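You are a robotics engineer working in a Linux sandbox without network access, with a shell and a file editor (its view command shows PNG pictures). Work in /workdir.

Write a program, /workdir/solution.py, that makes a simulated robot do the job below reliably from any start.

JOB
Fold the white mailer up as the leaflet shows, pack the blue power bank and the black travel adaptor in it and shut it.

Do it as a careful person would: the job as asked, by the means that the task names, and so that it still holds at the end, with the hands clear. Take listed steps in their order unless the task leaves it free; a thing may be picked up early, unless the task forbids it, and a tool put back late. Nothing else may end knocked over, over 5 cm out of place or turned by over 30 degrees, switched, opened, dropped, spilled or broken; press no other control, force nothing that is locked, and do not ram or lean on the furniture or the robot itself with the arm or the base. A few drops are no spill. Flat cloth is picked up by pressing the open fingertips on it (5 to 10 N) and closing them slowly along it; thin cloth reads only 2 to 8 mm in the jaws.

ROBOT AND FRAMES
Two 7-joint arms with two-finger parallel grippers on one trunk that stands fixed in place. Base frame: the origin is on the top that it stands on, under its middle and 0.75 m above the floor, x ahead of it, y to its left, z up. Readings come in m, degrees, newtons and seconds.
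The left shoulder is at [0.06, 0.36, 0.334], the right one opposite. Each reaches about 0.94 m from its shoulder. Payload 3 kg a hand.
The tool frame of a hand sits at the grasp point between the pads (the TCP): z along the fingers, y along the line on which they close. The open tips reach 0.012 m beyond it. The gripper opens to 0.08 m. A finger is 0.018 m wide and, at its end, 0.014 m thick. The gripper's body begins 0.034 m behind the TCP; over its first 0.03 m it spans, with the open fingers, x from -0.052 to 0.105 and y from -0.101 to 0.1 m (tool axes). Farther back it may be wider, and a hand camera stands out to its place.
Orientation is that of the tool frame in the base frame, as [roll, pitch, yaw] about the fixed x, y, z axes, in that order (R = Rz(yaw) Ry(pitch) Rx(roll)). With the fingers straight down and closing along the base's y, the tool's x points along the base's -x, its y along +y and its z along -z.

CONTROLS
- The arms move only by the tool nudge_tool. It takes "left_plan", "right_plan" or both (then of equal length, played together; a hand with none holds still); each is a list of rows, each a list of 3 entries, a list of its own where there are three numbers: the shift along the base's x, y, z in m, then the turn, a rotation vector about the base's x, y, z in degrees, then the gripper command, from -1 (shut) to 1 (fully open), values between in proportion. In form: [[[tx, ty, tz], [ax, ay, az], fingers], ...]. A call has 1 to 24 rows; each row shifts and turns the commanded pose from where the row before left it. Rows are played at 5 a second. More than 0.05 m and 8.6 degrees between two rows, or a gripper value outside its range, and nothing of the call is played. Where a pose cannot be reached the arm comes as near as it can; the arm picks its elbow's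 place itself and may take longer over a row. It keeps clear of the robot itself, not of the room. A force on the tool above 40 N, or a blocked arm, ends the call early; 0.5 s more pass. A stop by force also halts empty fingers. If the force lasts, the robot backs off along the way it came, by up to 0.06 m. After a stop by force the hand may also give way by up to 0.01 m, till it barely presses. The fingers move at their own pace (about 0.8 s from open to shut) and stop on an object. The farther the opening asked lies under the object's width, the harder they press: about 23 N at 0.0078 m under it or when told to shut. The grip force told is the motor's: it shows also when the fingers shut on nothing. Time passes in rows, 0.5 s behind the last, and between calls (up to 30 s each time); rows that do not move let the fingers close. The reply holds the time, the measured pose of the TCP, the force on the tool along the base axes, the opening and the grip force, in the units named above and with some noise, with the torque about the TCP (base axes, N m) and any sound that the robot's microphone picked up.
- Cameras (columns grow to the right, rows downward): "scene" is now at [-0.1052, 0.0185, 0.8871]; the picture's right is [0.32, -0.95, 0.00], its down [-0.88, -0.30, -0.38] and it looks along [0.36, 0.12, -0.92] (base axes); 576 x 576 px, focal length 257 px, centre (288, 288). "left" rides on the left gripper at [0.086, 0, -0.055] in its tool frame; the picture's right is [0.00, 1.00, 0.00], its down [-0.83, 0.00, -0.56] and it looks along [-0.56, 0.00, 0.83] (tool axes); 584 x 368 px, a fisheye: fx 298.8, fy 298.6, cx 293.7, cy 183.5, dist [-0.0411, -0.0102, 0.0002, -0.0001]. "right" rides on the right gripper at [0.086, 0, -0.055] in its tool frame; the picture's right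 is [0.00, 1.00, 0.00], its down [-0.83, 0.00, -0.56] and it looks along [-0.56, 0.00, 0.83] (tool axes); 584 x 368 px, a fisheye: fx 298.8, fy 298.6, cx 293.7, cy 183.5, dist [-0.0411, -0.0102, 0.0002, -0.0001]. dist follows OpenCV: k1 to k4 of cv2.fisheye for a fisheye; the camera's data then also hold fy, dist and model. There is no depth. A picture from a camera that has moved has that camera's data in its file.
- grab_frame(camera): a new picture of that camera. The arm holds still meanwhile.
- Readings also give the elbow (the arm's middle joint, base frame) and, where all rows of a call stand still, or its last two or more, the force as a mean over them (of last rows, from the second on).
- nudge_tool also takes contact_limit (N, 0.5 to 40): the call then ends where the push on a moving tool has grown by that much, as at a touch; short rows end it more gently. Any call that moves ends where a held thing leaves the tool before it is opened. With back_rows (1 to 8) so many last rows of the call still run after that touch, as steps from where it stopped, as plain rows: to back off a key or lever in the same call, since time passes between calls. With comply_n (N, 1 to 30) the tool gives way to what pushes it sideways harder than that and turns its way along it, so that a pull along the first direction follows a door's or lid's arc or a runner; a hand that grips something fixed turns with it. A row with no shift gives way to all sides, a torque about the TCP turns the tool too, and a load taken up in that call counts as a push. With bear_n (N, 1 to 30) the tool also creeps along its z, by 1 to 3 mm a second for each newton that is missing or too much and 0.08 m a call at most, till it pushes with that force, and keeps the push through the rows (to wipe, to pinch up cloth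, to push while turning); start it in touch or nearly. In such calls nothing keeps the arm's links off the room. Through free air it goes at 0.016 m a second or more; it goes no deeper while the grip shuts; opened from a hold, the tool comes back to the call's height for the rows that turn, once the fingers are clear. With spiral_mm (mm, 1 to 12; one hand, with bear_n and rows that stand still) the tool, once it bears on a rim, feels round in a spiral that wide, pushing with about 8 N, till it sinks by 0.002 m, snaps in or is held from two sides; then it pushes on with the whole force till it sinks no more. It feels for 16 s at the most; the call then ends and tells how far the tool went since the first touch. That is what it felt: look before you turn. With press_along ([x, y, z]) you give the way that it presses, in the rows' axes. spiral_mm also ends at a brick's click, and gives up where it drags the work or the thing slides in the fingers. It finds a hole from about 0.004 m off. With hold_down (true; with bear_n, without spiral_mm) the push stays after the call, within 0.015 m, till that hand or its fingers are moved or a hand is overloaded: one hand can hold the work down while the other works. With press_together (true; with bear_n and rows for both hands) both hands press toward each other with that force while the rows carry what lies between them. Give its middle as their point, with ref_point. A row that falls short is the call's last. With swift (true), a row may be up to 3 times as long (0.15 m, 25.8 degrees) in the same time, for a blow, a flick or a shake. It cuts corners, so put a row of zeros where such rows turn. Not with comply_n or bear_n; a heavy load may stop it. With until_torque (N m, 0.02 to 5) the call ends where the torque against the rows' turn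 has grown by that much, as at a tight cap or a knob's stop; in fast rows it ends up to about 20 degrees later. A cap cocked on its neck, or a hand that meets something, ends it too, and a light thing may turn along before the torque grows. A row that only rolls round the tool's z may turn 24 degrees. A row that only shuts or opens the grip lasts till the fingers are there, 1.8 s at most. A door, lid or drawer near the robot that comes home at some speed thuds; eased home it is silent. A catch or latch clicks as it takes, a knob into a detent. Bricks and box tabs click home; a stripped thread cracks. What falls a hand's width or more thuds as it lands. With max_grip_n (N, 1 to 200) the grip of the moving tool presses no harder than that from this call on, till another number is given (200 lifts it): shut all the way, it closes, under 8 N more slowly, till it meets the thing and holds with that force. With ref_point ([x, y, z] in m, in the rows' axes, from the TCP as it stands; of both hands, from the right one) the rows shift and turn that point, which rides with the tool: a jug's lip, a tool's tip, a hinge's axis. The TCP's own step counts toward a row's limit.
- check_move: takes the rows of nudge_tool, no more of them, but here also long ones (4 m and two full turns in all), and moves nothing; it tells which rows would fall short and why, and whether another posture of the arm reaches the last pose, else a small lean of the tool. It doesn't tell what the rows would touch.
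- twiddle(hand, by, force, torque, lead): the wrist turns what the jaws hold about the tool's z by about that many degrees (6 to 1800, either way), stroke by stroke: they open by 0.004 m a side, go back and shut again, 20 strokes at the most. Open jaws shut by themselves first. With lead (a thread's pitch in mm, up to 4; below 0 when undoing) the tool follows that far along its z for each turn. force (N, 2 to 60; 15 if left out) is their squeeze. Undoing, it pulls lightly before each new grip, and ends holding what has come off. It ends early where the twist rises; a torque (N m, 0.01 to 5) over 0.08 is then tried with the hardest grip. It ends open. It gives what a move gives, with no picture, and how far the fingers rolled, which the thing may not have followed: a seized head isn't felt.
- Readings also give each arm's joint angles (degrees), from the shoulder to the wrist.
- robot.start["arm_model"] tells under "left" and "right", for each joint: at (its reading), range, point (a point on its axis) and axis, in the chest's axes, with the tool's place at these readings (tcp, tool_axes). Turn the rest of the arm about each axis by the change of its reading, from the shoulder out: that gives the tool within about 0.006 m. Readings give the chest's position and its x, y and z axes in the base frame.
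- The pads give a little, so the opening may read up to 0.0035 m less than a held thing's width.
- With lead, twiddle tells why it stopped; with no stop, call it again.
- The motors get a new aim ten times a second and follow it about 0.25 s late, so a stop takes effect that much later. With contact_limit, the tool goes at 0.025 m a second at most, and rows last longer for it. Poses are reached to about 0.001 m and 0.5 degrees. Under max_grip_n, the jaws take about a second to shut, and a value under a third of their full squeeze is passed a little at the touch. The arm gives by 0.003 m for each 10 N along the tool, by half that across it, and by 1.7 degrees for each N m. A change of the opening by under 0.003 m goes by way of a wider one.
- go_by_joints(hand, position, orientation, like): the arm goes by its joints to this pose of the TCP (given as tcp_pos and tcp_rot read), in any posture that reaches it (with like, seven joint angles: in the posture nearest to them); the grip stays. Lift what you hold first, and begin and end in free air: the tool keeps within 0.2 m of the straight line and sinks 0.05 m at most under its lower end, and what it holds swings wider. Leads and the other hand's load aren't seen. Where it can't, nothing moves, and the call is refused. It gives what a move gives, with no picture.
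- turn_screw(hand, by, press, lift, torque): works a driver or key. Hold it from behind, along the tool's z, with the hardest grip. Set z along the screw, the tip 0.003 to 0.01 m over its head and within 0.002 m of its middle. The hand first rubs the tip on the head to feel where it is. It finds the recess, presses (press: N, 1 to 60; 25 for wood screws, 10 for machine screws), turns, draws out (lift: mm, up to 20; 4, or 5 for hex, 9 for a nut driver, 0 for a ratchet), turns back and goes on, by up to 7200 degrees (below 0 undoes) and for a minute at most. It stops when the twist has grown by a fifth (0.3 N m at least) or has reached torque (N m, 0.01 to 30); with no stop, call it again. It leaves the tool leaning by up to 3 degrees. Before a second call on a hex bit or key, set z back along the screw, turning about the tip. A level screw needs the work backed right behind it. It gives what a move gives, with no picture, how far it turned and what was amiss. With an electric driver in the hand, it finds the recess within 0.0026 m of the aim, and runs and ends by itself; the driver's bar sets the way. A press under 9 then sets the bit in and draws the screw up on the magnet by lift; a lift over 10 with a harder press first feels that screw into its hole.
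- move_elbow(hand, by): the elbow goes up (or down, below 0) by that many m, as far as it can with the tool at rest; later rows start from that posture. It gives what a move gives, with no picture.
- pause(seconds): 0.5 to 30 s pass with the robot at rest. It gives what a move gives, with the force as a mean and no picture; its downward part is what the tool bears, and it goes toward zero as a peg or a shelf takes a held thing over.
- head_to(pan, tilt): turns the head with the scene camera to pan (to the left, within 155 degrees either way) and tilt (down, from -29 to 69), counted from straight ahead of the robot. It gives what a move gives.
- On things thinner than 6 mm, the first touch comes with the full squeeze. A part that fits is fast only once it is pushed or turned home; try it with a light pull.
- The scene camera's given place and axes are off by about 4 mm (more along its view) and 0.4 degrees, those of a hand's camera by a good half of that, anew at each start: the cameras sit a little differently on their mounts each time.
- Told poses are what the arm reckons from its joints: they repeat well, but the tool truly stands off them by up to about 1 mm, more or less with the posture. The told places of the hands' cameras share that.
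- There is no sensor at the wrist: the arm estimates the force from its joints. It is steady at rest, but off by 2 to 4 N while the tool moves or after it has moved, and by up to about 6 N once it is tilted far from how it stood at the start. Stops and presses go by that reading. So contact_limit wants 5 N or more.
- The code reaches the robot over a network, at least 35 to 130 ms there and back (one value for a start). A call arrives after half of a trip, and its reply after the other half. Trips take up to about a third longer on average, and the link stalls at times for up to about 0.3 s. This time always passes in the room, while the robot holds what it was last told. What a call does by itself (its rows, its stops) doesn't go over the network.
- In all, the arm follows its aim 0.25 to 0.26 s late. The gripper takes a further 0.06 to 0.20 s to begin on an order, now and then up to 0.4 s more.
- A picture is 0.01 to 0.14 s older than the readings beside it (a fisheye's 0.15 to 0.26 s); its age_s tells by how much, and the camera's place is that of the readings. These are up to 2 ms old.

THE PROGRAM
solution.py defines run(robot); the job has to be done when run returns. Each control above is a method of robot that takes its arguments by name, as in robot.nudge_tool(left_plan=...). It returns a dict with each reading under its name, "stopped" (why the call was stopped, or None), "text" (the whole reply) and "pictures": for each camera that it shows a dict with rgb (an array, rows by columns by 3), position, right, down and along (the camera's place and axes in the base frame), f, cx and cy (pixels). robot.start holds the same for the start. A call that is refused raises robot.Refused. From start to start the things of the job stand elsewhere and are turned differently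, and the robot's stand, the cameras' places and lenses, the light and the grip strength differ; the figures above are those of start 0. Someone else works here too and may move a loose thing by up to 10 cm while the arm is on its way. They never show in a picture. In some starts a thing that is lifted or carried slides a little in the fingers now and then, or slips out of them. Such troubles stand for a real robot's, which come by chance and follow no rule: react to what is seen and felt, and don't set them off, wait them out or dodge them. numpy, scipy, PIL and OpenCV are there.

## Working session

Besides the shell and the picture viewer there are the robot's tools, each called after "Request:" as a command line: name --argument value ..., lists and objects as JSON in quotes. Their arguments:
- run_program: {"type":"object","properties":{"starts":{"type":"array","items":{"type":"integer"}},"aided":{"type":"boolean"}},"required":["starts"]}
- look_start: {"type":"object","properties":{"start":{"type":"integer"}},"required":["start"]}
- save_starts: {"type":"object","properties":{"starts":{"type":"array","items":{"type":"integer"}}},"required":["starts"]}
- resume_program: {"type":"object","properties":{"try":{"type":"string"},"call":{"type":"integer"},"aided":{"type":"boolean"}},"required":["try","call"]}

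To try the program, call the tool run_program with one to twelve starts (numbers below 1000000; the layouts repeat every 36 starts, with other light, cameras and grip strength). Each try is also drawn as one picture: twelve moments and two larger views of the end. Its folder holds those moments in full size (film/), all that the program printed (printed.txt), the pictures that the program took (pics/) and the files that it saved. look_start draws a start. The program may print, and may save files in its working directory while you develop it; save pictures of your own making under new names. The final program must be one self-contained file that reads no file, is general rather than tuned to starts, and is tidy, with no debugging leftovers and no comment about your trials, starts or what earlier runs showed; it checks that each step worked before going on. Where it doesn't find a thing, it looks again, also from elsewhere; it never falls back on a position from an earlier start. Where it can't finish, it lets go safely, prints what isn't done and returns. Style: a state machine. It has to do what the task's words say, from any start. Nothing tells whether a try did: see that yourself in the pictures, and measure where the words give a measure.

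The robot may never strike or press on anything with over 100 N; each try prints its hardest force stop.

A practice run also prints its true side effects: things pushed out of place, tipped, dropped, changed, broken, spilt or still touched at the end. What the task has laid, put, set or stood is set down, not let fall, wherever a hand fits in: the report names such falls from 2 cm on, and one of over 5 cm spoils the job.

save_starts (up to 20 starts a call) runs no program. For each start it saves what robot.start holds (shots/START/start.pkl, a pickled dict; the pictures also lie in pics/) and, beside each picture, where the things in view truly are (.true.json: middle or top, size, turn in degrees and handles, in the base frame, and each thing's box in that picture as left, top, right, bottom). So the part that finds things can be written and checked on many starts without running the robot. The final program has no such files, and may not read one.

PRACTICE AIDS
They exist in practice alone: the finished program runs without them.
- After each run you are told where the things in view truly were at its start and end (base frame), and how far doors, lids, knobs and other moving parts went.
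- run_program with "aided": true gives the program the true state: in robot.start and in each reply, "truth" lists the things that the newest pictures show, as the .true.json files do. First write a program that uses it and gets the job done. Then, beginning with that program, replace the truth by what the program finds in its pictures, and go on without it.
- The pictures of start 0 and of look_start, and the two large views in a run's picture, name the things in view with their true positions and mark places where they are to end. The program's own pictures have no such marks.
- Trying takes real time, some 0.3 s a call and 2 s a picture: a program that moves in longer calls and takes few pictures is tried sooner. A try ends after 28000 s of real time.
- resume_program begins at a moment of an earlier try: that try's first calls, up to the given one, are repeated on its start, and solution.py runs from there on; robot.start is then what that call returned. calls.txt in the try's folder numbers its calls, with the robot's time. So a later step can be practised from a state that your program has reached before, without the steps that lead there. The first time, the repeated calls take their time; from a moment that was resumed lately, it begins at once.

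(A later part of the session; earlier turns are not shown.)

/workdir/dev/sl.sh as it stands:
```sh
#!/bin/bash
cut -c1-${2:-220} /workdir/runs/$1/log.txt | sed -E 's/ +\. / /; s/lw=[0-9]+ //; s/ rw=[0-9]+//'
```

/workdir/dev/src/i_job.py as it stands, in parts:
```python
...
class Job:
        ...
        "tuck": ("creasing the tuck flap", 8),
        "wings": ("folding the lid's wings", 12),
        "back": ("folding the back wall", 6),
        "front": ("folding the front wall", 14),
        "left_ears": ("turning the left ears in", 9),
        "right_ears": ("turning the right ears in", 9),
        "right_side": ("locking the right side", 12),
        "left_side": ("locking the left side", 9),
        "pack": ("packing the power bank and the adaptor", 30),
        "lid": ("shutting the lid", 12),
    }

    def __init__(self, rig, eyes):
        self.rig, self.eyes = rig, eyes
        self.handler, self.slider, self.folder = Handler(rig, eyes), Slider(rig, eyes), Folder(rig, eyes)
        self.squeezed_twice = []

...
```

Request:
resume_program --try "085_start168" --call 563 --aided true

```text
start 168: the program ran to its end; ended at 1766 s after 485 calls; force stops 0; side effects: none; picture: runs/087_start168/film.png
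truly, at the start (base frame, m): white mailer middle [0.16, 0.188, 0.002], turned -140.0 degrees; blue power bank middle [0.12, 0.568, 0.011], turned -107.0 degrees; white mailer inside top [0.162, 0.185, 0.003], turned -140.0 degrees; black travel adaptor middle [0.089, -0.173, 0.013], turned -122.0 degrees; yellow long-sleeved t-shirt middle [0.565, 0.044, 0.024], its own corners (two of the hem, then the upper outer ends) [[0.627, 0.084, 0.009], [0.631, 0.044, 0.006], [0.601, -0.035, 0.008], [0.488, 0.052, 0.006]], the middle of its top edge [0.589, -0.038, 0.006], 18% lying open; laundry tray middle [0.56, 0.19, 0.02], turned -90.0 degrees; white mailer left lid wing middle [0.369, 0.111, 0.002], turned to 0.0 degrees (shut 90.0, open 0.0); white mailer tuck flap middle [0.346, -0.031, 0.002], turned to -0.0 degrees (shut 90.0, open 0.0); white mailer lid middle [0.286, 0.04, 0.002], turned to -0.0 degrees (shut 90.0, open 0.0)
truly, at the end (base frame, m): white mailer middle [0.29, 0.093, 0.002], turned -90.0 degrees; blue power bank middle [0.296, 0.121, 0.014], turned -90.0 degrees; white mailer inside top [0.294, 0.093, 0.003], turned -90.0 degrees; black travel adaptor middle [0.298, -0.135, 0.013], turned -90.0 degrees; white mailer left lid wing middle [0.408, 0.176, 0.111], turned to 87.2 degrees (shut 90.0, open 0.0); folded teal t-shirt middle [0.305, -0.398, 0.031], turned -89.0 degrees; red t-shirt middle [0.554, 0.342, 0.023], its own corners (two of the hem, then the upper outer ends) [[0.638, 0.311, 0.007], [0.556, 0.297, 0.025], [0.523, 0.389, 0.006], [0.633, 0.227, 0.006]], the middle of its top edge [0.463, 0.347, 0.008], 26% lying open; folded teal t-shirt middle [0.313, -0.393, 0.01], turned -91.0 degrees; white mailer left wall top middle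 [0.29, 0.183, 0.075], turned to 80.3 degrees (shut 90.0, open 0.0); white mailer left back ear middle [0.325, 0.183, 0.037], turned to 89.6 degrees (shut 90.0, open 0.0); white mailer tuck flap middle [0.483, 0.092, 0.125], turned to 58.7 degrees (shut 90.0, open 0.0); white mailer left outer wall middle [0.29, 0.186, 0.038], turned to 89.7 degrees (shut 90.0, open 0.0); white mailer left inner wall middle [0.29, 0.179, 0.04], turned to 99.0 degrees (shut 90.0, open 0.0); white mailer lid middle [0.412, 0.092, 0.084], turned to -79.4 degrees (shut 90.0, open 0.0); laundry tray middle [0.564, 0.192, 0.02], turned -89.0 degrees; white mailer back wall middle [0.352, 0.093, 0.038], turned to 88.8 degrees (shut 90.0, open 0.0)
truly, parts that move: white mailer left lid wing turns from 90 (shut) to 0 (open) degrees: 0 at the start, 0 to 87.2 on the way, 87.2 at the end; white mailer tuck flap turns from 90 (shut) to 0 (open) degrees: -0 at the start, -0 to 58.7 on the way, 58.7 at the end; white mailer lid turns from 90 (shut) to 0 (open) degrees: -0 at the start, -79.4 to -0 on the way, -79.4 at the end; white mailer left wall top turns from 90 (shut) to 0 (open) degrees: 79.8 at the start, 79.8 to 80.3 on the way, 80.3 at the end; white mailer left back ear turns from 90 (shut) to 0 (open) degrees: 89.6 at the start, 89.6 to 89.6 on the way, 89.6 at the end; white mailer left outer wall turns from 90 (shut) to 0 (open) degrees: 89.7 at the start, 89.7 to 89.7 on the way, 89.7 at the end; white mailer left inner wall turns from 90 (shut) to 0 (open) degrees: 99.5 at the start, 99 to 99.5 on the way, 99 at the end; white mailer back wall turns from 90 (shut) to 0 (open) degrees: 88.8 at the start, 88.8 to 88.8 on the way, 88.8 at the end
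While packing: the hand met something next to the blue power bank.
While packing: test drop.
While packing: the blue power bank slipped out of the fingers.
While packing: the blue power bank slipped out of the fingers.
While packing: the blue power bank slipped out of the fingers.
While packing: the blue power bank slipped out of the fingers.
While packing: the blue power bank slipped out of the fingers.
While packing: the blue power bank slipped out of the fingers.
While packing: test drop.
Not done: packing, shutting the lid.
```

```bash
cd /workdir; cp tmp/final_v1.py solution.py; dev/sl.sh 087_start168 210 | grep -v SHAPE3 | grep -v "packed {" | sed -E 's/ B=[0-9]+.*//; s/ l[a-z]+=.*//'
```

```text
== pack [584] t=1022
  item blue  0.368,0.398,32 err -1.1,-1.5,1.5 
  item blue  0.368,0.400,32 err -0.8,1.1,1.0 
   [598] nudge_tool stopped in row 17 (left hand): the force on the tool changed by as much as was asked; the commanded pose now l 
  item blue  0.335,0.417,32 err -1.2,-1.1,0.0 
[606]   draw t=1053 | box 280,0,-90
[606] TROUBLE the hand met something next to the blue power bank @pack:2365>pack:1544>put_aside:1533>take:1519>pick:1482 t=1053 | l [384,421,200] F[-1,-1,-1] g0 q[-8,-18,-2,158,-2,53,-2] | r [420,-360,260] F[0,
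== pack [606] t=1053
  item blue  0.335,0.419,32 err -1.1,0.8,0.0 
[622]   pick t=1076 | box 280,0,-90
[624]   carry t=1083 | box 280,0,-90
   [626] nudge_tool stopped in row 6 (left hand): the force on the tool changed by as much as was asked; the commanded pose now li 
[628]   set_down t=1089 | box 280,0,-90
  item blue  0.101,0.741,174 err 1.3,-1.2,-0.5 
[630]   pack t=1090 | box 280,0,-90
== pack [630] t=1090
  item blue  0.100,0.744,174 err 0.3,2.2,-0.5 
[646]   pick t=1114 | box 280,0,-90
[648]   carry t=1125 | box 280,0,-90
[651] TROUBLE test drop @pack:2365>pack:1557>take:1521>put_in:1550>carry:2564 t=1129 | l [303,138,200] F[0,-1,-1] g80 q[13,-30,34,166,25,42,24] | r [420,-360,260] F[0,1,1] g80 q[0,-28,0,158,0,50,0] | box 280,0,
== pack [651] t=1129
  item blue  0.283,0.142,88 err 0.5,3.9,-2.5 
[673]   take_front t=1152 | box 280,0,-90
[676]   drop_front t=1158 | box 290,-98,-90
== pack [676] t=1158
  item blue  0.281,0.138,89 err -1.9,0.2,-1.0 
[692]   pick t=1181 | box 290,-98,-90
[694]   carry t=1191 | box 290,-98,-90
   [696] nudge_tool stopped in row 6 (left hand): the force on the tool changed by as much as was asked; the commanded pose now li 
[698]   set_down t=1197 | box 290,-98,-90
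  item blue  0.101,0.740,174 err 0.5,-1.5,-0.5 
== pack [700] t=1198
[715]   take_front t=1217 | box 290,-98,-90
[718]   drop_front t=1222 | box 280,-2,-90
== pack [718] t=1222
  item blue  0.101,0.743,174 err -0.1,2.3,-0.5 
[734]   pick t=1245 | box 280,-2,-90
   [736] nudge_tool stopped in row 17 (left hand): the held thing left the tool; the commanded pose is now the measured one 
[738] TROUBLE the blue power bank slipped out of the fingers @pack:2365>pack:1557>take:1521>put_in:1550>carry:2560>carry:1508>check_grip:1465 t=1259 | l [290,161,114] F[0,2,0] g0 q[12,-13,36,172,22,20,27] | r [
== pack [740] t=1262
  item blue  0.344,0.251,93 err 1.6,3.4,-1.0 
  item blue  0.341,0.247,94 err -1.4,-0.6,0.0 
[763]   pick t=1289 | box 280,-2,-90
[765]   carry t=1299 | box 280,-2,-90
   [767] nudge_tool stopped in row 6 (left hand): the force on the tool changed by as much as was asked; the commanded pose now li 
[770]   set_down t=1305 | box 280,-2,-90
  item blue  0.101,0.740,174 err 0.8,-2.1,0.0 
[772]   pack t=1307 | box 280,-2,-90
== pack [772] t=1307
  item blue  0.100,0.744,174 err 0.3,1.6,0.0 
[788]   pick t=1331 | box 280,-2,-90
   [789] nudge_tool stopped in row 9 (left hand): the held thing left the tool; the commanded pose is now the measured one 
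[794] TROUBLE the blue power bank slipped out of the fingers @pack:2365>pack:1557>take:1521>put_in:1550>carry:2560>carry:1508>check_grip:1465 t=1354 | l [290,162,114] F[2,1,0] g0 q[11,-14,38,172,25,20,24] | r [
== pack [796] t=1357
  item blue  None None 
  item blue  0.136,0.729,176 err 3.2,-3.3,-2.0 
  item blue  0.133,0.733,178 err -0.0,1.2,-0.5 
[826]   pick t=1400 | box 280,-2,-90
   [828] nudge_tool stopped in row 9 (left hand): the held thing left the tool; the commanded pose is now the measured one 
[830] TROUBLE the blue power bank slipped out of the fingers @pack:2365>pack:1557>take:1521>put_in:1550>carry:2560>carry:1508>check_grip:1465 t=1415 | l [290,161,114] F[1,2,-1] g0 q[13,-13,35,173,23,19,26] | r 
== pack [832] t=1418
  item blue  0.327,0.415,47 err 0.7,3.0,2.0 
  item blue  0.325,0.413,46 err -1.2,0.7,1.0 
[855]   pick t=1446 | box 280,-2,-90
[857]   carry t=1452 | box 280,-2,-90
   [859] nudge_tool stopped in row 6 (left hand): the force on the tool changed by as much as was asked; the commanded pose now li 
[861]   set_down t=1458 | box 280,-2,-90
  item blue  0.101,0.741,173 err 1.1,-1.5,0.0 
[863]   pack t=1459 | box 280,-2,-90
== pack [863] t=1459
  item blue  0.100,0.744,173 err -0.1,1.9,0.0 
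[879]   pick t=1484 | box 280,-2,-90
   [881] nudge_tool stopped in row 23 (left hand): the held thing left the tool; the commanded pose is now the measured one 
[882] TROUBLE the blue power bank slipped out of the fingers @pack:2365>pack:1557>take:1521>put_in:1550>carry:2560>carry:1508>check_grip:1465 t=1495 | l [291,161,114] F[1,2,0] g0 q[10,-13,39,172,25,20,24] | r [
== pack [884] t=1498
  item blue  0.335,0.214,78 err -0.0,3.2,-1.0 
  item blue  0.333,0.211,78 err -2.0,-0.2,-0.5 
[907]   pick t=1526 | box 280,-2,-90
   [908] nudge_tool stopped in row 7 (left hand): the held thing left the tool; the commanded pose is now the measured one 
[912] TROUBLE the blue power bank slipped out of the fingers @pack:2365>pack:1544>put_aside:1533>take:1521><lambda>:1533>carry:2560>carry:1508>check_grip:1465 t=1548 | l [99,744,37] F[0,2,-1] g0 q[-39,24,-39,14
== pack [914] t=1551
  item blue  0.335,0.217,71 err 1.4,3.1,-3.0 
  item blue  0.333,0.214,74 err -1.1,0.2,-0.5 
[937]   pick t=1579 | box 280,-2,-90
   [938] nudge_tool stopped in row 22 (left hand): the held thing left the tool; the commanded pose is now the measured one 
[941] TROUBLE the blue power bank slipped out of the fingers @pack:2365>pack:1544>put_aside:1533>take:1521><lambda>:1533>carry:2560>carry:1508>check_grip:1465 t=1597 | l [101,744,36] F[-1,1,-1] g0 q[-41,23,-37,
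== pack [943] t=1600
  item blue  0.333,0.485,116 err 0.6,2.7,-4.0 
  item blue  0.331,0.480,118 err -0.8,-1.5,-1.5 
[966]   pick t=1629 | box 280,-2,-90 T=59
[968]   carry t=1638 | box 280,-2,-90
   [970] nudge_tool stopped in row 6 (left hand): the force on the tool changed by as much as was asked; the commanded pose now li 
[973]   set_down t=1644 | box 280,-2,-90
  item blue  0.101,0.740,174 err 1.4,-1.7,-0.5 
[975]   pack t=1645 | box 280,-2,-90
== pack [975] t=1645
  item blue  0.101,0.744,174 err 0.6,1.7,-0.5 
[991]   pick t=1670 | box 280,-2,-90
[993]   carry t=1680 | box 280,-2,-90
   [996] nudge_tool stopped in row 9 (left hand): the force on the tool changed by as much as was asked; the commanded pose now li 
[1000]   pack t=1693 | box 281,-1,-90
== pack [1000] t=1693
  item black 0.303,0.661,50 err 3.5,-1.2,-1.5 
[1016]   pick t=1718 | box 281,-1,-90
[1018]   carry t=1726 | box 281,-1,-90
[1021] TROUBLE test drop @pack:2365>pack:1557>take:1521>put_in:1550>carry:2564 t=1733 | l [292,-134,201] F[1,0,-1] g80 q[14,16,52,127,-17,45,77] | r [420,-360,260] F[1,2,-1] g80 q[0,-28,0,158,0,50,0] | box 281,
== pack [1021] t=1733
  item black 0.295,-0.126,86 err -2.7,8.6,-3.5 
[1043]   take_front t=1758 | box 281,-1,-90
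[1046]   drop_front t=1763 | box 290,93,-90
[1048] end t=1766 | l [420,360,260] F[1,1,0] g80 | r [420,-360,260] F[1,2,0] g30 | box 290,93,-90 L=-79 T=59
```

View /workdir/runs/087_start168/film.png

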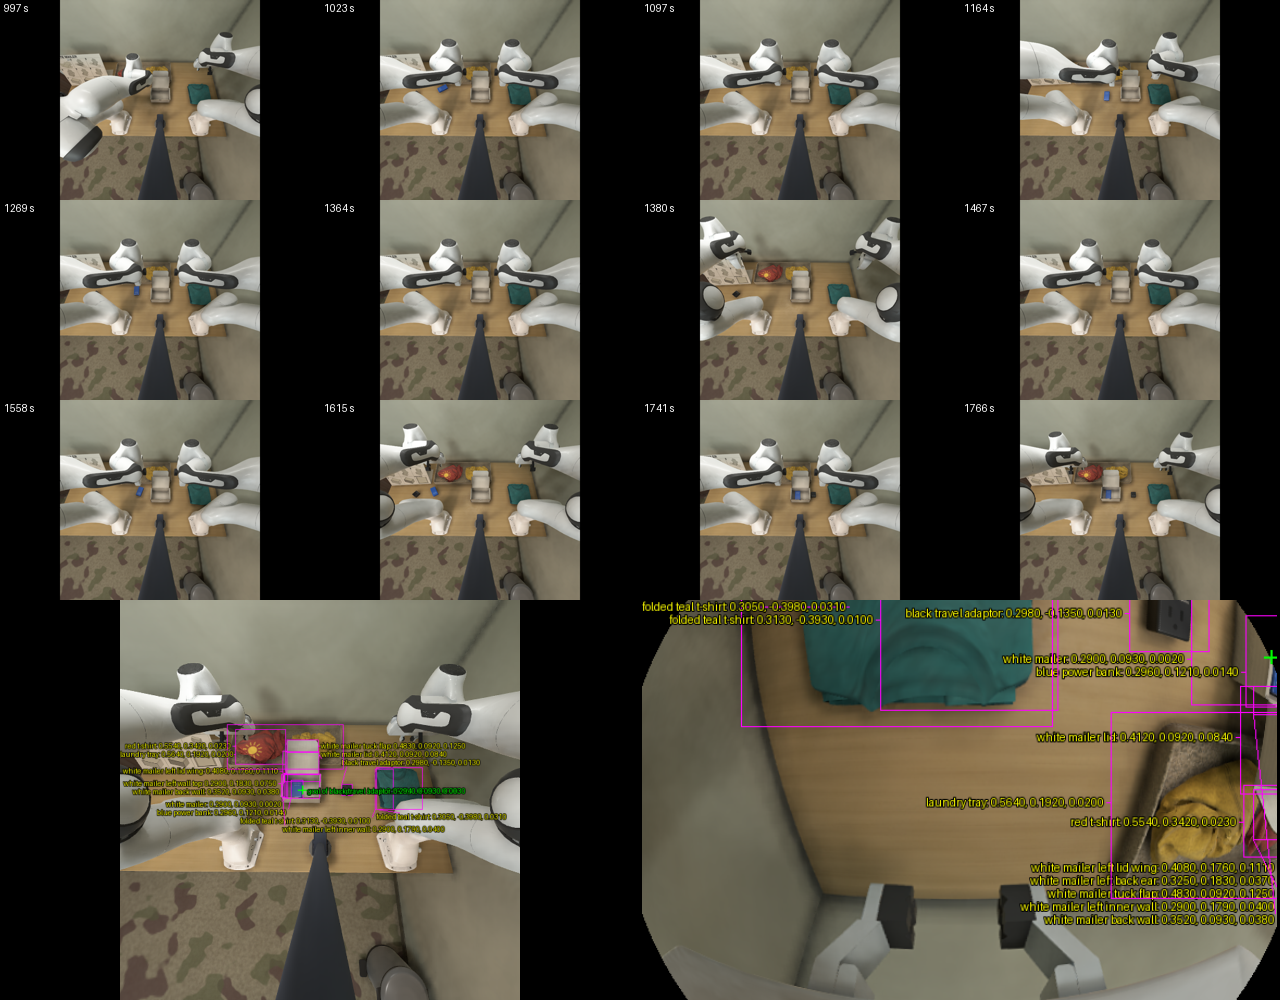

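```bash
cd /workdir; sed -i 's/adaptor", 30)/adaptor", 40)/' dev/src/i_job.py; cat dev/src/*.py > solution.py; python3 -m py_compile solution.py && python3 -m pyflakes solution.py 2>/dev/null; awk 'length>130' solution.py | wc -l; grep -n -i "open(\|truth\|pickle\|debug\|trial\|start [0-9]" solution.py | head; ls runs | sed 's/.*start//' | sort -n | uniq | tr '\n' ' '; echo; ls shots | sort -n | tr '\n' ' '; diff tmp/final_v1.py solution.py; cp solution.py tmp/final_v2.py; cp -r dev/src dev/src_088; cat dev/mock.py | head -30
```

```text
1
0 1 3 5 9 16 19 24 25 26 29 36 37 38 39 40 41 43 45 46 48 52 55 57 60 62 63 65 78 80 83 85 86 87 89 90 92 94 95 97 100 102 103 104 105 106 107 110 112 116 119 125 144 145 147 149 151 153 154 156 160 163 165 168 
0 1 2 3 4 5 6 7 8 9 10 11 12 13 14 15 16 17 18 19 20 21 22 23 24 25 26 27 28 29 30 31 32 33 34 35 11a12
> from scipy.ndimage import minimum_filter1d
1147c1148,1149
< FOLDED_OUTLINE = np.array([(-0.095, -0.065), (0.095, -0.065), (0.095, 0.19), (-0.095, 0.19)])
---
> # The folded mailer is as tall as a hand's body stands over the table, so it takes up more room on the map.
> FOLDED_OUTLINE = np.array([(-0.14, -0.11), (0.14, -0.11), (0.14, 0.235), (-0.14, 0.235)])
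1218c1220
<         if mover and self.shape.angles["front"] > 45:
---
>         if mover and self.mailer_stands():
1271a1274,1276
>     def mailer_stands(self):
>         return self.shape.angles["front"] > 45
> 
1354a1360
> BESIDE = 0.21  # That far to the side of the folded mailer, a hand on the table is clear of its walls.
1360a1367,1371
> def by_distance(place):
>     """The hands, that with the nearer foot first."""
>     return sorted(HANDS, key=lambda hand: np.linalg.norm(place.at() - FOOT[hand]))
> 
> 
1368c1379,1382
<         """The grasps on two flat sides that the arms reach with ease, the most upright first."""
---
>         """The grasps on two flat sides that the arms reach with ease, the most upright first.
> 
>         No hand reaches across the mailer once that stands.
>         """
1370c1384
<         for hand in HANDS:
---
>         for hand in by_distance(place)[:1 if self.eyes.mailer_stands() else 2]:
1412,1418c1426,1430
<     def draw_out(self, item, place):
<         """Drags an item that no grasp reaches away from the nearer arm's foot, by a fingertip on its top."""
<         rig = self.rig
<         nearer = min(HANDS, key=lambda name: np.linalg.norm(place.at() - FOOT[name]))
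<         outward = bearing(place.at() - FOOT[nearer])
<         way = 0.07 * heading(outward * 0.4)
<         for hand, lean, share in itertools.product((nearer, OTHER[nearer]), (25, 35, 45, 58), (1, 0.7, 0.4, 0)):
---
>     def draw(self, item, place, way):
>         """Drags an item by a fingertip on its top."""
>         rig, hands = self.rig, by_distance(place)
>         outward = bearing(place.at() - FOOT[hands[0]])
>         for hand, lean, share in itertools.product(hands, (0, 13, 25, 35, 45, 58), (1, 0.7, 0.4, 0)):
1431a1444,1458
>     def draw_out(self, item, place):
>         """Drags an item that no grasp reaches away from the nearer arm's foot."""
>         self.draw(item, place, 0.07 * heading(0.4 * bearing(place.at() - FOOT[by_distance(place)[0]])))
> 
>     def draw_free(self, item, place):
>         """Drags an item away from what lies close by, where that leaves the fingers more room."""
>         room = self.eyes.room_for(item, only_tall=True)
>         ways = np.vstack([(0, 0), 0.04 * COMPASS])
>         goals = place.at()[:2] + ways
>         radius = np.min([np.linalg.norm(goals - FOOT[hand][:2], axis=1) for hand in HANDS], 0)
>         best = np.argmax(np.minimum(room.distance(goals), 0.1) + 3 * np.minimum(room.inside(goals), 0.04)
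>                          + 0.3 * np.minimum(radius, 0.32) - 0.01 * np.any(ways, 1))
>         if best:
>             self.draw(item, place, np.r_[ways[best], 0])
> 
1451c1478
<         rig.must({hand: tip_over(seen.at(), item.height + 0.01, R)}, step=0.025)
---
>         rig.must({hand: tip_over(seen.at(), 0.08, R)}, step=0.025)
1453c1480,1482
<             raise Trouble("a finger came down on the %s" % item.name)
---
>             rig.leave(hand, over=0.05)
>             self.draw_free(item, seen)
>             raise Trouble("the hand met something next to the %s" % item.name)
1461c1490,1493
<         """Takes an item round the arm's foot, low and over the table, so that a slip does no harm."""
---
>         """Takes an item round the arm's foot, low and over the table, so that a slip does no harm.
> 
>         The way bends inward round other things, and rises over them only where that does not help.
>         """
1464,1469c1496,1506
<         for values in way[1:-1]:
<             while values[1] > 0.245 and room.inside(FOOT[hand] + values[1] * heading(values[0])) < 0.045:
<                 values[1] -= 0.005
<             values[5] = max(values[5], 170 * (0.31 - values[1]))
<         near_things = room.distance(np.array([from_polar(hand, values).p for values in way])) < 0.11
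<         way[:, 2] = low + TIP + np.where(np.convolve(near_things, np.ones(3), "same") > 0, 0.09, 0.02)
---
>         inward = np.zeros(len(way))
>         for k, (azimuth, radius) in enumerate(way[:, :2]):
>             shifts = np.arange(0, max(radius - 0.24, 0.001), 0.005)
>             points = FOOT[hand] + np.outer(radius - shifts, heading(azimuth))
>             free = room.distance(points)
>             bend = free.max() > 0.07 and np.linalg.norm((points[0] - goal.p)[:2]) > 0.12
>             inward[k] = shifts[np.argmax(10 * np.minimum(room.inside(points), 0.045) + bend * np.minimum(free, 0.085))]
>         way[1:-1, 1] -= inward[1:-1]
>         way[1:-1, 5] = np.maximum(way[1:-1, 5], 250 * (0.31 - way[1:-1, 1]))
>         free = room.distance(np.array([from_polar(hand, values).p for values in way]))
>         way[:, 2] = low + TIP + np.interp(minimum_filter1d(free, 3), (0.06, 0.065, 0.11, 0.115), (0.09, 0.035, 0.035, 0.02))
1862,1863c1899,1901
<             self.take_front(shape, 0.03)
<             self.drop_front(goal, 0.03)
---
>             X = np.clip(min(shape.place.y, goal.y) + 0.07, -0.04, 0.03)  # The hand keeps away from its arm's foot.
>             self.take_front(shape, X)
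>             self.drop_front(goal, X)
2186c2224
<         "clear": ("making room", 12),
---
>         "clear": ("making room", 20),
2196c2234
<         "pack": ("packing the power bank and the adaptor", 18),
---
>         "pack": ("packing the power bank and the adaptor", 40),
2318,2319d2355
<         if not near(shape.place, PACK_PLACE, 0.02, 6):
<             return self.folder.carry(shape, PACK_PLACE)
2320a2357,2363
>         y = self.eyes.item(item).y
>         too_close = abs(y) < BESIDE
>         goal = PACK_PLACE.moved((0.01, -np.sign(y) * 0.095)) if too_close else PACK_PLACE
>         if not near(shape.place, goal, 0.02, 6):
>             return self.folder.carry(shape, goal)
>         if too_close:
>             return self.handler.put_aside(item)
import os, pickle, sys
os.makedirs('/workdir/tmp/mock', exist_ok=True); os.chdir('/workdir/tmp/mock')
exec(open('/workdir/solution.py').read())
import traceback
LIM = float(sys.argv[1]) if len(sys.argv) > 1 else -1
def worst_pair(r):
    a, b = (balls(h, vec(*r[h + '_joint angles'])) for h in HANDS); d = np.linalg.norm(a[:, None, :3] - b[None, :, :3], axis=2) - a[:, None, 3] - b[None, :, 3]; i, j = np.unravel_index(d.argmin(), d.shape); return i // 5, j // 5, round(d.min(), 3)
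class Mock:
    class Refused(Exception): pass
    def __init__(s):
        s.P = {h: rest_pose(h) for h in HANDS}; s.g = {h: 0.08 for h in HANDS}; s.t = 0; s.hold = 0.003; s.worst = {}; s.start = s.reply(); s.start['pictures'] = {}; s.tag = ''
    def reply(s, stopped=None):
        r = dict(time_s=s.t, stopped=stopped, text='', pictures={})
        for h in HANDS:
            q = posture(h, s.P[h])
            if q is None: print('   UNREACHABLE', s.tag, h, s.P[h].p); q = REST_POSTURE[h]
            r[h + '_tcp_pos'] = s.P[h].p.tolist(); r[h + '_tcp_rot'] = Rotation.from_matrix(s.P[h].R).as_euler('xyz', degrees=True).tolist()
            r[h + '_joint angles'] = q.tolist(); r[h + '_contact_force'] = [0, 0, 0]; r[h + '_finger_gap'] = s.g[h]; r[h + '_grip_force'] = 0
        if hasattr(s, 'tag'):
            for h in HANDS:
                c = clearance(h, vec(*r[h + '_joint angles']), vec(*r[OTHER[h] + '_joint angles'])); s.worst[s.tag] = min(s.worst.get(s.tag, 1), round(c, 3))
                if c < LIM and h == 'left': print('      ', s.tag, round(c, 3), [x.name + ':%d' % x.lineno for x in traceback.extract_stack() if x.name not in ('reply','nudge_tool','call','play','move','must','go','<module>','go_by_joints')], np.round(s.P['left'].p, 3), np.round(s.P['right'].p, 3), worst_pair(r))
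        return r
    def nudge_tool(s, left_plan=None, right_plan=None, **o):
        for h, plan in (('left', left_plan), ('right', right_plan)):
            for sh, tu, f in plan or []:
                assert np.linalg.norm(sh) <= 0.05 and np.linalg.norm(tu) <= 8.6 and len(plan) <= 24
                s.P[h] = Pose(s.P[h].p + sh, about(np.array(tu), 1) @ s.P[h].R); s.g[h] = max((f + 1) * 0.04, s.hold)
        s.t += 0.2 * len(left_plan or right_plan) + 0.6
        return s.reply('stopped in row 1' if o.get('contact_limit') == 5 else None)
```

```bash
cd /workdir; awk 'length>130 {print FILENAME": "FNR": "$0}' dev/src/*.py
```

```text
dev/src/f_items.py: 54:             return all(rig.ease(hand, from_polar(hand, values)) > -0.3 for values in np.linspace(start, polar(hand, pose), 5)[1:-1])
```

Request:
run_program --starts '[170,171,173,175,178,181,182,186,189,194,199,204]'

```text
start 170: the program ran to its end; ended at 1279 s after 721 calls; force stops 8, the hardest at 40 N; side effects: none; picture: runs/088_start170/film.png
truly, at the start (base frame, m): white mailer middle [0.228, 0.082, 0.002], turned 87.0 degrees; blue power bank middle [0.26, -0.279, 0.011], turned 77.0 degrees; white mailer inside top [0.224, 0.082, 0.003], turned 87.0 degrees; black travel adaptor middle [0.312, 0.379, 0.013], turned 155.0 degrees; white mailer right front ear middle [0.33, 0.195, 0.002], turned to -0.0 degrees (shut 90.0, open 0.0); white mailer left front ear middle [0.319, -0.04, 0.002], turned to -0.0 degrees (shut 90.0, open 0.0); white mailer right inner wall middle [0.238, 0.291, 0.002], turned to 0.0 degrees (shut 90.0, open 0.0)
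truly, at the end (base frame, m): white mailer middle [0.271, -0.002, 0.002], turned -91.0 degrees; white mailer right wall top middle [0.27, -0.092, 0.075], turned to 80.8 degrees (shut 90.0, open 0.0); white mailer left wall top middle [0.272, 0.088, 0.075], turned to 80.7 degrees (shut 90.0, open 0.0); white mailer left back ear middle [0.306, 0.088, 0.037], turned to 89.6 degrees (shut 90.0, open 0.0); white mailer right outer wall middle [0.27, -0.096, 0.038], turned to 89.7 degrees (shut 90.0, open 0.0); white mailer left outer wall middle [0.272, 0.091, 0.038], turned to 89.7 degrees (shut 90.0, open 0.0); white mailer right lid wing middle [0.273, -0.085, 0.045], turned to 89.2 degrees (shut 90.0, open 0.0); white mailer right inner wall middle [0.27, -0.089, 0.04], turned to 98.6 degrees (shut 90.0, open 0.0); white mailer left inner wall middle [0.272, 0.084, 0.04], turned to 98.7 degrees (shut 90.0, open 0.0); white mailer back wall middle [0.333, -0.003, 0.038], turned to 89.2 degrees (shut 90.0, open 0.0); white mailer lid middle [0.273, -0.002, 0.072], turned to 93.0 degrees (shut 90.0, open 0.0)
truly, parts that move: white mailer right front ear turns from 90 (shut) to 0 (open) degrees: -0 at the start, -9.7 to 147.4 on the way, 89.6 at the end; white mailer left front ear turns from 90 (shut) to 0 (open) degrees: -0 at the start, -9.7 to 147.2 on the way, 89.6 at the end; white mailer right inner wall turns from 90 (shut) to 0 (open) degrees: 0 at the start, -0.3 to 110.1 on the way, 98.6 at the end; white mailer right wall top turns from 90 (shut) to 0 (open) degrees: 0 at the start, -0.3 to 99.1 on the way, 80.8 at the end; white mailer right outer wall turns from 90 (shut) to 0 (open) degrees: 0 at the start, -0.2 to 90.3 on the way, 89.7 at the end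; white mailer left inner wall turns from 90 (shut) to 0 (open) degrees: 0 at the start, 0 to 108 on the way, 98.7 at the end; white mailer left wall top turns from 90 (shut) to 0 (open) degrees: 0 at the start, 0 to 99.7 on the way, 80.7 at the end; white mailer left outer wall turns from 90 (shut) to 0 (open) degrees: 0 at the start, -0.1 to 90.3 on the way, 89.7 at the end
While making room: the fingers did not get the black travel adaptor.
While making room: the black travel adaptor lies elsewhere now.
Done.

start 171: the program ran to its end; ended at 1234 s after 710 calls; force stops 4, the hardest at 40 N; side effects: none; picture: runs/088_start171/film.png
truly, at the start (base frame, m): white mailer middle [0.078, 0.184, 0.002], turned -77.0 degrees; blue power bank middle [0.064, 0.625, 0.011], turned 69.0 degrees; white mailer inside top [0.082, 0.185, 0.003], turned -77.0 degrees; black travel adaptor middle [0.154, -0.172, 0.013], turned -21.0 degrees; yellow long-sleeved t-shirt middle [0.565, 0.044, 0.024], its own corners (two of the hem, then the upper outer ends) [[0.627, 0.084, 0.009], [0.631, 0.043, 0.006], [0.601, -0.035, 0.008], [0.488, 0.052, 0.006]], the middle of its top edge [0.589, -0.039, 0.006], 18% lying open; laundry tray middle [0.56, 0.19, 0.02], turned -90.0 degrees; red t-shirt middle [0.552, 0.34, 0.023], its own corners (two of the hem, then the upper outer ends) [[0.636, 0.308, 0.007], [0.553, 0.295, 0.026], [0.521, 0.387, 0.006], [0.629, 0.224, 0.006]], the middle of its top edge [0.461, 0.346, 0.008], 25% lying open; white mailer right lid wing middle [0.292, 0.121, 0.002], turned to 0.0 degrees (shut 90.0, open 0.0); white mailer tuck flap middle [0.358, 0.248, 0.002], turned to -0.0 degrees (shut 90.0, open 0.0)
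truly, at the end (base frame, m): white mailer middle [0.271, -0.002, 0.002], turned -90.0 degrees; folded teal t-shirt middle [0.305, -0.398, 0.031], turned -89.0 degrees; red t-shirt middle [0.555, 0.342, 0.023], its own corners (two of the hem, then the upper outer ends) [[0.639, 0.311, 0.007], [0.556, 0.297, 0.025], [0.523, 0.389, 0.006], [0.633, 0.227, 0.006]], the middle of its top edge [0.463, 0.347, 0.008], 26% lying open; folded teal t-shirt middle [0.313, -0.393, 0.01], turned -91.0 degrees; laundry tray middle [0.565, 0.192, 0.02], turned -89.0 degrees; white mailer right wall top middle [0.271, -0.092, 0.075], turned to 80.6 degrees (shut 90.0, open 0.0); white mailer left wall top middle [0.271, 0.088, 0.075], turned to 80.0 degrees (shut 90.0, open 0.0); white mailer right back ear middle [0.306, -0.092, 0.038], turned to 89.5 degrees (shut 90.0, open 0.0); white mailer left back ear middle [0.306, 0.088, 0.038], turned to 89.5 degrees (shut 90.0, open 0.0); white mailer right outer wall middle [0.271, -0.096, 0.038], turned to 89.7 degrees (shut 90.0, open 0.0); white mailer right lid wing middle [0.276, -0.084, 0.045], turned to 89.2 degrees (shut 90.0, open 0.0); white mailer left outer wall middle [0.271, 0.091, 0.038], turned to 89.7 degrees (shut 90.0, open 0.0); white mailer right inner wall middle [0.271, -0.089, 0.04], turned to 98.7 degrees (shut 90.0, open 0.0); white mailer left inner wall middle [0.271, 0.084, 0.04], turned to 99.4 degrees (shut 90.0, open 0.0); yellow long-sleeved t-shirt middle [0.572, 0.046, 0.024], its own corners (two of the hem, then the upper outer ends) [[0.633, 0.087, 0.009], [0.638, 0.047, 0.006], [0.609, -0.032, 0.008], [0.495, 0.053, 0.006]], the middle of its top edge [0.597, -0.036, 0.006], 18% lying open; white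 mailer lid middle [0.275, -0.002, 0.072], turned to 94.4 degrees (shut 90.0, open 0.0)
truly, parts that move: white mailer right lid wing turns from 90 (shut) to 0 (open) degrees: 0 at the start, 0 to 154.4 on the way, 89.2 at the end; white mailer tuck flap turns from 90 (shut) to 0 (open) degrees: -0 at the start, -0 to 114.7 on the way, 85 at the end; white mailer left lid wing turns from 90 (shut) to 0 (open) degrees: 0 at the start, -0.3 to 150.9 on the way, 89.2 at the end; white mailer lid turns from 90 (shut) to 0 (open) degrees: -0 at the start, -133.6 to 94.4 on the way, 94.4 at the end; white mailer left back ear turns from 90 (shut) to 0 (open) degrees: 0 at the start, -0.1 to 153.1 on the way, 89.5 at the end; white mailer right inner wall turns from 90 (shut) to 0 (open) degrees: 0 at the start, 0 to 105.3 on the way, 98.7 at the end; white mailer back wall turns from 90 (shut) to 0 (open) degrees: -0 at the start, -0.1 to 133.9 on the way, 87.8 at the end; white mailer right back ear turns from 90 (shut) to 0 (open) degrees: 0 at the start, 0 to 153.5 on the way, 89.5 at the end
While creasing the tuck flap: a fingertip came down on something.
While packing the power bank and the adaptor: the blue power bank slipped out of the fingers.
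Done.

start 173: the program ran to its end; ended at 1371 s after 788 calls; force stops 4, the hardest at 40 N; side effects: none; picture: runs/088_start173/film.png
truly, at the start (base frame, m): white mailer middle [0.258, 0.268, 0.002], turned 67.0 degrees; blue power bank middle [0.091, -0.142, 0.011], turned 133.0 degrees; white mailer inside top [0.254, 0.269, 0.003], turned 67.0 degrees; black travel adaptor middle [0.187, 0.661, 0.013], turned 60.0 degrees; folded teal t-shirt middle [-0.004, 0.898, 0.031], turned 91.0 degrees; folded teal t-shirt middle [-0.013, 0.893, 0.01], turned 89.0 degrees; white mailer left front ear middle [0.301, 0.122, 0.002], turned to -0.0 degrees (shut 90.0, open 0.0); white mailer front wall middle [0.348, 0.23, 0.002], turned to 0.0 degrees (shut 90.0, open 0.0); white mailer right front ear middle [0.393, 0.338, 0.002], turned to -0.0 degrees (shut 90.0, open 0.0); white mailer right lid wing middle [0.121, 0.444, 0.002], turned to 0.0 degrees (shut 90.0, open 0.0)
truly, at the end (base frame, m): white mailer middle [0.27, 0.001, 0.002], turned -90.0 degrees; white mailer left wall top middle [0.27, 0.091, 0.075], turned to 80.6 degrees (shut 90.0, open 0.0); white mailer right wall top middle [0.27, -0.089, 0.075], turned to 81.0 degrees (shut 90.0, open 0.0); white mailer left back ear middle [0.306, 0.091, 0.038], turned to 89.5 degrees (shut 90.0, open 0.0); white mailer right back ear middle [0.305, -0.089, 0.038], turned to 89.5 degrees (shut 90.0, open 0.0); white mailer left outer wall middle [0.27, 0.094, 0.038], turned to 89.7 degrees (shut 90.0, open 0.0); white mailer right outer wall middle [0.27, -0.093, 0.038], turned to 89.7 degrees (shut 90.0, open 0.0); white mailer right lid wing middle [0.276, -0.082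, 0.045], turned to 89.2 degrees (shut 90.0, open 0.0); white mailer left inner wall middle [0.27, 0.087, 0.04], turned to 98.8 degrees (shut 90.0, open 0.0); white mailer right inner wall middle [0.27, -0.086, 0.04], turned to 98.4 degrees (shut 90.0, open 0.0); white mailer lid middle [0.275, 0.001, 0.072], turned to 94.9 degrees (shut 90.0, open 0.0); white mailer back wall middle [0.333, 0.001, 0.038], turned to 87.3 degrees (shut 90.0, open 0.0)
truly, parts that move: white mailer left front ear turns from 90 (shut) to 0 (open) degrees: -0 at the start, -13.8 to 146.7 on the way, 89.6 at the end; white mailer front wall turns from 90 (shut) to 0 (open) degrees: 0 at the start, 0 to 139.8 on the way, 90 at the end; white mailer right front ear turns from 90 (shut) to 0 (open) degrees: -0 at the start, -9.7 to 147.1 on the way, 89.6 at the end; white mailer right lid wing turns from 90 (shut) to 0 (open) degrees: 0 at the start, 0 to 152.5 on the way, 89.2 at the end; white mailer right inner wall turns from 90 (shut) to 0 (open) degrees: 0 at the start, -0.9 to 107.4 on the way, 98.4 at the end; white mailer right wall top turns from 90 (shut) to 0 (open) degrees: 0 at the start, -0.8 to 99.6 on the way, 81 at the end; white mailer right outer wall turns from 90 (shut) to 0 (open) degrees: 0 at the start, -0.1 to 90.3 on the way, 89.7 at the end; white mailer right back ear turns from 90 (shut) to 0 (open) degrees: 0 at the start, -1.9 to 153 on the way, 89.5 at the end
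While making room: the blue power bank is not where it was.
While making room: the blue power bank is not to be seen.
While folding the back wall: a move was stopped or fell short.
Done.

start 175: the program ran to its end; ended at 1200 s after 689 calls; force stops 3, the hardest at 40 N; side effects: none; picture: runs/088_start175/film.png
truly, at the start (base frame, m): white mailer middle [0.248, 0.258, 0.002], turned 96.0 degrees; blue power bank middle [0.077, -0.154, 0.011], turned -96.0 degrees; white mailer inside top [0.244, 0.258, 0.003], turned 96.0 degrees; black travel adaptor middle [0.156, 0.593, 0.013], turned 173.0 degrees; folded teal t-shirt middle [-0.005, 0.798, 0.031], turned 91.0 degrees; folded teal t-shirt middle [-0.013, 0.793, 0.01], turned 89.0 degrees
truly, at the end (base frame, m): white mailer middle [0.271, -0.002, 0.002], turned -91.0 degrees; white mailer right wall top middle [0.27, -0.092, 0.075], turned to 80.3 degrees (shut 90.0, open 0.0); white mailer left wall top middle [0.273, 0.088, 0.075], turned to 79.7 degrees (shut 90.0, open 0.0); white mailer left back ear middle [0.306, 0.087, 0.037], turned to 89.6 degrees (shut 90.0, open 0.0); white mailer right outer wall middle [0.27, -0.096, 0.038], turned to 89.7 degrees (shut 90.0, open 0.0); white mailer left outer wall middle [0.273, 0.091, 0.038], turned to 89.7 degrees (shut 90.0, open 0.0); white mailer right lid wing middle [0.272, -0.085, 0.045], turned to 89.2 degrees (shut 90.0, open 0.0); white mailer right inner wall middle [0.27, -0.089, 0.04], turned to 99.0 degrees (shut 90.0, open 0.0); white mailer left inner wall middle [0.273, 0.084, 0.04], turned to 99.6 degrees (shut 90.0, open 0.0); white mailer back wall middle [0.333, -0.003, 0.038], turned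 to 90.0 degrees (shut 90.0, open 0.0); white mailer lid middle [0.273, -0.002, 0.072], turned to 92.2 degrees (shut 90.0, open 0.0)
truly, parts that move: white mailer right front ear turns from 90 (shut) to 0 (open) degrees: -0 at the start, -9.1 to 146.4 on the way, 89.6 at the end; white mailer right wall top turns from 90 (shut) to 0 (open) degrees: 0 at the start, 0 to 99.8 on the way, 80.3 at the end; white mailer right inner wall turns from 90 (shut) to 0 (open) degrees: 0 at the start, 0 to 102.5 on the way, 99 at the end; white mailer right outer wall turns from 90 (shut) to 0 (open) degrees: 0 at the start, -0.2 to 90.3 on the way, 89.7 at the end; white mailer front wall turns from 90 (shut) to 0 (open) degrees: 0 at the start, 0 to 139.5 on the way, 90.2 at the end; white mailer right back ear turns from 90 (shut) to 0 (open) degrees: 0 at the start, -1.5 to 153.4 on the way, 89.6 at the end; white mailer left front ear turns from 90 (shut) to 0 (open) degrees: -0 at the start, -9.1 to 147.4 on the way, 89.6 at the end; white mailer left inner wall turns from 90 (shut) to 0 (open) degrees: 0 at the start, -1.3 to 110.2 on the way, 99.6 at the end
Done.

start 178: the program ran to its end; ended at 1227 s after 702 calls; force stops 4, the hardest at 40 N; side effects: none; picture: runs/088_start178/film.png
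truly, at the start (base frame, m): white mailer middle [0.254, 0.207, 0.002], turned 116.0 degrees; blue power bank middle [0.176, -0.18, 0.011], turned -111.0 degrees; white mailer inside top [0.25, 0.205, 0.003], turned 116.0 degrees; black travel adaptor middle [0.302, 0.569, 0.013], turned 19.0 degrees; white mailer left inner wall middle [0.347, 0.02, 0.002], turned to 0.0 degrees (shut 90.0, open 0.0); white mailer left front ear middle [0.393, 0.145, 0.002], turned to -0.0 degrees (shut 90.0, open 0.0); white mailer left wall top middle [0.33, 0.055, 0.002], turned to 0.0 degrees (shut 90.0, open 0.0); white mailer left outer wall middle [0.312, 0.09, 0.002], turned to 0.0 degrees (shut 90.0, open 0.0); white mailer right front ear middle [0.288, 0.355, 0.002], turned to -0.0 degrees (shut 90.0, open 0.0); white mailer front wall middle [0.341, 0.25, 0.002], turned to 0.0 degrees (shut 90.0, open 0.0); white mailer right inner wall middle [0.161, 0.394, 0.002], turned to 0.0 degrees (shut 90.0, open 0.0); white mailer right wall top middle [0.178, 0.359, 0.002], turned to 0.0 degrees (shut 90.0, open 0.0); white mailer right outer wall middle [0.196, 0.323, 0.002], turned to 0.0 degrees (shut 90.0, open 0.0); white mailer left back ear middle [0.22, 0.058, 0.002], turned to 0.0 degrees (shut 90.0, open 0.0)
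truly, at the end (base frame, m): white mailer middle [0.271, 0.001, 0.002], turned -90.0 degrees; white mailer left wall top middle [0.271, 0.091, 0.075], turned to 79.9 degrees (shut 90.0, open 0.0); white mailer right wall top middle [0.271, -0.09, 0.075], turned to 80.0 degrees (shut 90.0, open 0.0); white mailer left back ear middle [0.305, 0.091, 0.037], turned to 89.6 degrees (shut 90.0, open 0.0); white mailer left outer wall middle [0.271, 0.094, 0.038], turned to 89.7 degrees (shut 90.0, open 0.0); white mailer right outer wall middle [0.271, -0.093, 0.038], turned to 89.7 degrees (shut 90.0, open 0.0); white mailer right lid wing middle [0.274, -0.082, 0.045], turned to 89.2 degrees (shut 90.0, open 0.0); white mailer left inner wall middle [0.271, 0.087, 0.04], turned to 99.5 degrees (shut 90.0, open 0.0); white mailer right inner wall middle [0.271, -0.086, 0.04], turned to 99.3 degrees (shut 90.0, open 0.0); white mailer lid middle [0.273, 0.001, 0.072], turned to 92.5 degrees (shut 90.0, open 0.0); white mailer back wall middle [0.333, 0.001, 0.038], turned to 89.7 degrees (shut 90.0, open 0.0)
truly, parts that move: white mailer left inner wall turns from 90 (shut) to 0 (open) degrees: 0 at the start, -0.2 to 109.1 on the way, 99.5 at the end; white mailer left front ear turns from 90 (shut) to 0 (open) degrees: -0 at the start, -11.8 to 147 on the way, 89.6 at the end; white mailer left wall top turns from 90 (shut) to 0 (open) degrees: 0 at the start, -0.2 to 99.3 on the way, 79.9 at the end; white mailer left outer wall turns from 90 (shut) to 0 (open) degrees: 0 at the start, -0.1 to 90.3 on the way, 89.7 at the end; white mailer right front ear turns from 90 (shut) to 0 (open) degrees: -0 at the start, -10.1 to 146.9 on the way, 89.6 at the end; white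 mailer front wall turns from 90 (shut) to 0 (open) degrees: 0 at the start, 0 to 140 on the way, 89.8 at the end; white mailer right inner wall turns from 90 (shut) to 0 (open) degrees: 0 at the start, -0.1 to 111 on the way, 99.3 at the end; white mailer right wall top turns from 90 (shut) to 0 (open) degrees: 0 at the start, -0.3 to 99.3 on the way, 80 at the end
Done.

start 181: the program ran to its end; ended at 1392 s after 821 calls; force stops 5, the hardest at 40 N; side effects: none; picture: runs/088_start181/film.png
truly, at the start (base frame, m): white mailer middle [0.191, -0.16, 0.002], turned 101.0 degrees; blue power bank middle [0.065, 0.132, 0.011], turned -94.0 degrees; white mailer inside top [0.187, -0.16, 0.003], turned 101.0 degrees; black travel adaptor middle [0.224, -0.564, 0.013], turned 68.0 degrees; red t-shirt middle [0.552, -0.06, 0.023], its own corners (two of the hem, then the upper outer ends) [[0.636, -0.092, 0.007], [0.553, -0.105, 0.026], [0.521, -0.012, 0.006], [0.629, -0.176, 0.006]], the middle of its top edge [0.461, -0.054, 0.008], 25% lying open; laundry tray middle [0.56, -0.21, 0.02], turned -90.0 degrees; folded teal t-shirt middle [0.305, -0.798, 0.031], turned -89.0 degrees; folded teal t-shirt middle [0.314, -0.793, 0.01], turned -91.0 degrees; white mailer right front ear middle [0.264, -0.026, 0.002], turned to -0.0 degrees (shut 90.0, open 0.0); white mailer front wall middle [0.287, -0.141, 0.002], turned to 0.0 degrees (shut 90.0, open 0.0); mailer leaflet middle [0.574, 0.35, 0.133], turned -92.0 degrees; yellow long-sleeved t-shirt middle [0.565, -0.356, 0.024], its own corners (two of the hem, then the upper outer ends) [[0.627, -0.316, 0.009], [0.631, -0.356, 0.006], [0.601, -0.435, 0.008], [0.488, -0.348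, 0.006]], the middle of its top edge [0.589, -0.438, 0.006], 18% lying open; white mailer left front ear middle [0.308, -0.257, 0.002], turned to -0.0 degrees (shut 90.0, open 0.0)
truly, at the end (base frame, m): white mailer middle [0.272, -0.002, 0.002], turned -91.0 degrees; mailer leaflet middle [0.582, 0.405, 0.133], turned -93.0 degrees; yellow long-sleeved t-shirt middle [0.566, -0.355, 0.024], its own corners (two of the hem, then the upper outer ends) [[0.628, -0.316, 0.009], [0.632, -0.356, 0.006], [0.601, -0.434, 0.008], [0.489, -0.347, 0.006]], the middle of its top edge [0.59, -0.438, 0.006], 18% lying open; laundry tray middle [0.56, -0.209, 0.02], turned -90.0 degrees; white mailer right wall top middle [0.271, -0.092, 0.075], turned to 80.7 degrees (shut 90.0, open 0.0); white mailer left wall top middle [0.273, 0.088, 0.075], turned to 80.5 degrees (shut 90.0, open 0.0); white mailer left back ear middle [0.308, 0.088, 0.037], turned to 89.6 degrees (shut 90.0, open 0.0); white mailer right outer wall middle [0.271, -0.095, 0.038], turned to 89.7 degrees (shut 90.0, open 0.0); white mailer left outer wall middle [0.274, 0.092, 0.038], turned to 89.7 degrees (shut 90.0, open 0.0); white mailer right lid wing middle [0.274, -0.084, 0.045], turned to 89.2 degrees (shut 90.0, open 0.0); white mailer right inner wall middle [0.271, -0.088, 0.04], turned to 98.7 degrees (shut 90.0, open 0.0); white mailer left inner wall middle [0.273, 0.085, 0.04], turned to 98.8 degrees (shut 90.0, open 0.0); red t-shirt middle [0.552, -0.059, 0.023], its own corners (two of the hem, then the upper outer ends) [[0.636, -0.092, 0.007], [0.553, -0.105, 0.025], [0.521, -0.012, 0.006], [0.629, -0.176, 0.006]], the middle of its top edge [0.461, -0.054, 0.008], 25% lying open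; white mailer back wall middle [0.334, -0.003, 0.038], turned to 89.1 degrees (shut 90.0, open 0.0); white mailer lid middle [0.275, -0.002, 0.072], turned to 93.1 degrees (shut 90.0, open 0.0)
truly, parts that move: white mailer right front ear turns from 90 (shut) to 0 (open) degrees: -0 at the start, -10.4 to 147.1 on the way, 89.6 at the end; white mailer front wall turns from 90 (shut) to 0 (open) degrees: 0 at the start, 0 to 139.9 on the way, 89.4 at the end; white mailer left front ear turns from 90 (shut) to 0 (open) degrees: -0 at the start, -10.4 to 146.9 on the way, 89.6 at the end; white mailer left inner wall turns from 90 (shut) to 0 (open) degrees: 0 at the start, 0 to 111.1 on the way, 98.8 at the end; white mailer left wall top turns from 90 (shut) to 0 (open) degrees: 0 at the start, 0 to 99.5 on the way, 80.5 at the end; white mailer left outer wall turns from 90 (shut) to 0 (open) degrees: -0 at the start, -0.1 to 90.3 on the way, 89.7 at the end; white mailer right outer wall turns from 90 (shut) to 0 (open) degrees: 0 at the start, 0 to 90.3 on the way, 89.7 at the end; white mailer left back ear turns from 90 (shut) to 0 (open) degrees: 0 at the start, -2.4 to 153.3 on the way, 89.6 at the end
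While making room: the blue power bank is not where it was.
While packing the power bank and the adaptor: the black travel adaptor slipped out of the fingers.
Done.

start 182: the program ran to its end; ended at 1239 s after 711 calls; force stops 2, the hardest at 40 N; side effects: none; picture: runs/088_start182/film.png
truly, at the start (base frame, m): white mailer middle [0.267, 0.232, 0.002], turned 101.0 degrees; blue power bank middle [0.192, -0.15, 0.011], turned 166.0 degrees; white mailer inside top [0.263, 0.231, 0.003], turned 101.0 degrees; black travel adaptor middle [0.245, 0.608, 0.013], turned 1.0 degrees; folded teal t-shirt middle [-0.004, 0.848, 0.031], turned 91.0 degrees; folded teal t-shirt middle [-0.013, 0.843, 0.01], turned 89.0 degrees; white mailer left front ear middle [0.384, 0.134, 0.002], turned to -0.0 degrees (shut 90.0, open 0.0); white mailer front wall middle [0.363, 0.25, 0.002], turned to 0.0 degrees (shut 90.0, open 0.0); white mailer left wall top middle [0.298, 0.065, 0.002], turned to 0.0 degrees (shut 90.0, open 0.0); white mailer left inner wall middle [0.305, 0.027, 0.002], turned to 0.0 degrees (shut 90.0, open 0.0); white mailer left outer wall middle [0.291, 0.104, 0.002], turned to 0.0 degrees (shut 90.0, open 0.0); white mailer right front ear middle [0.34, 0.366, 0.002], turned to -0.0 degrees (shut 90.0, open 0.0); white mailer left back ear middle [0.193, 0.099, 0.002], turned to 0.0 degrees (shut 90.0, open 0.0)
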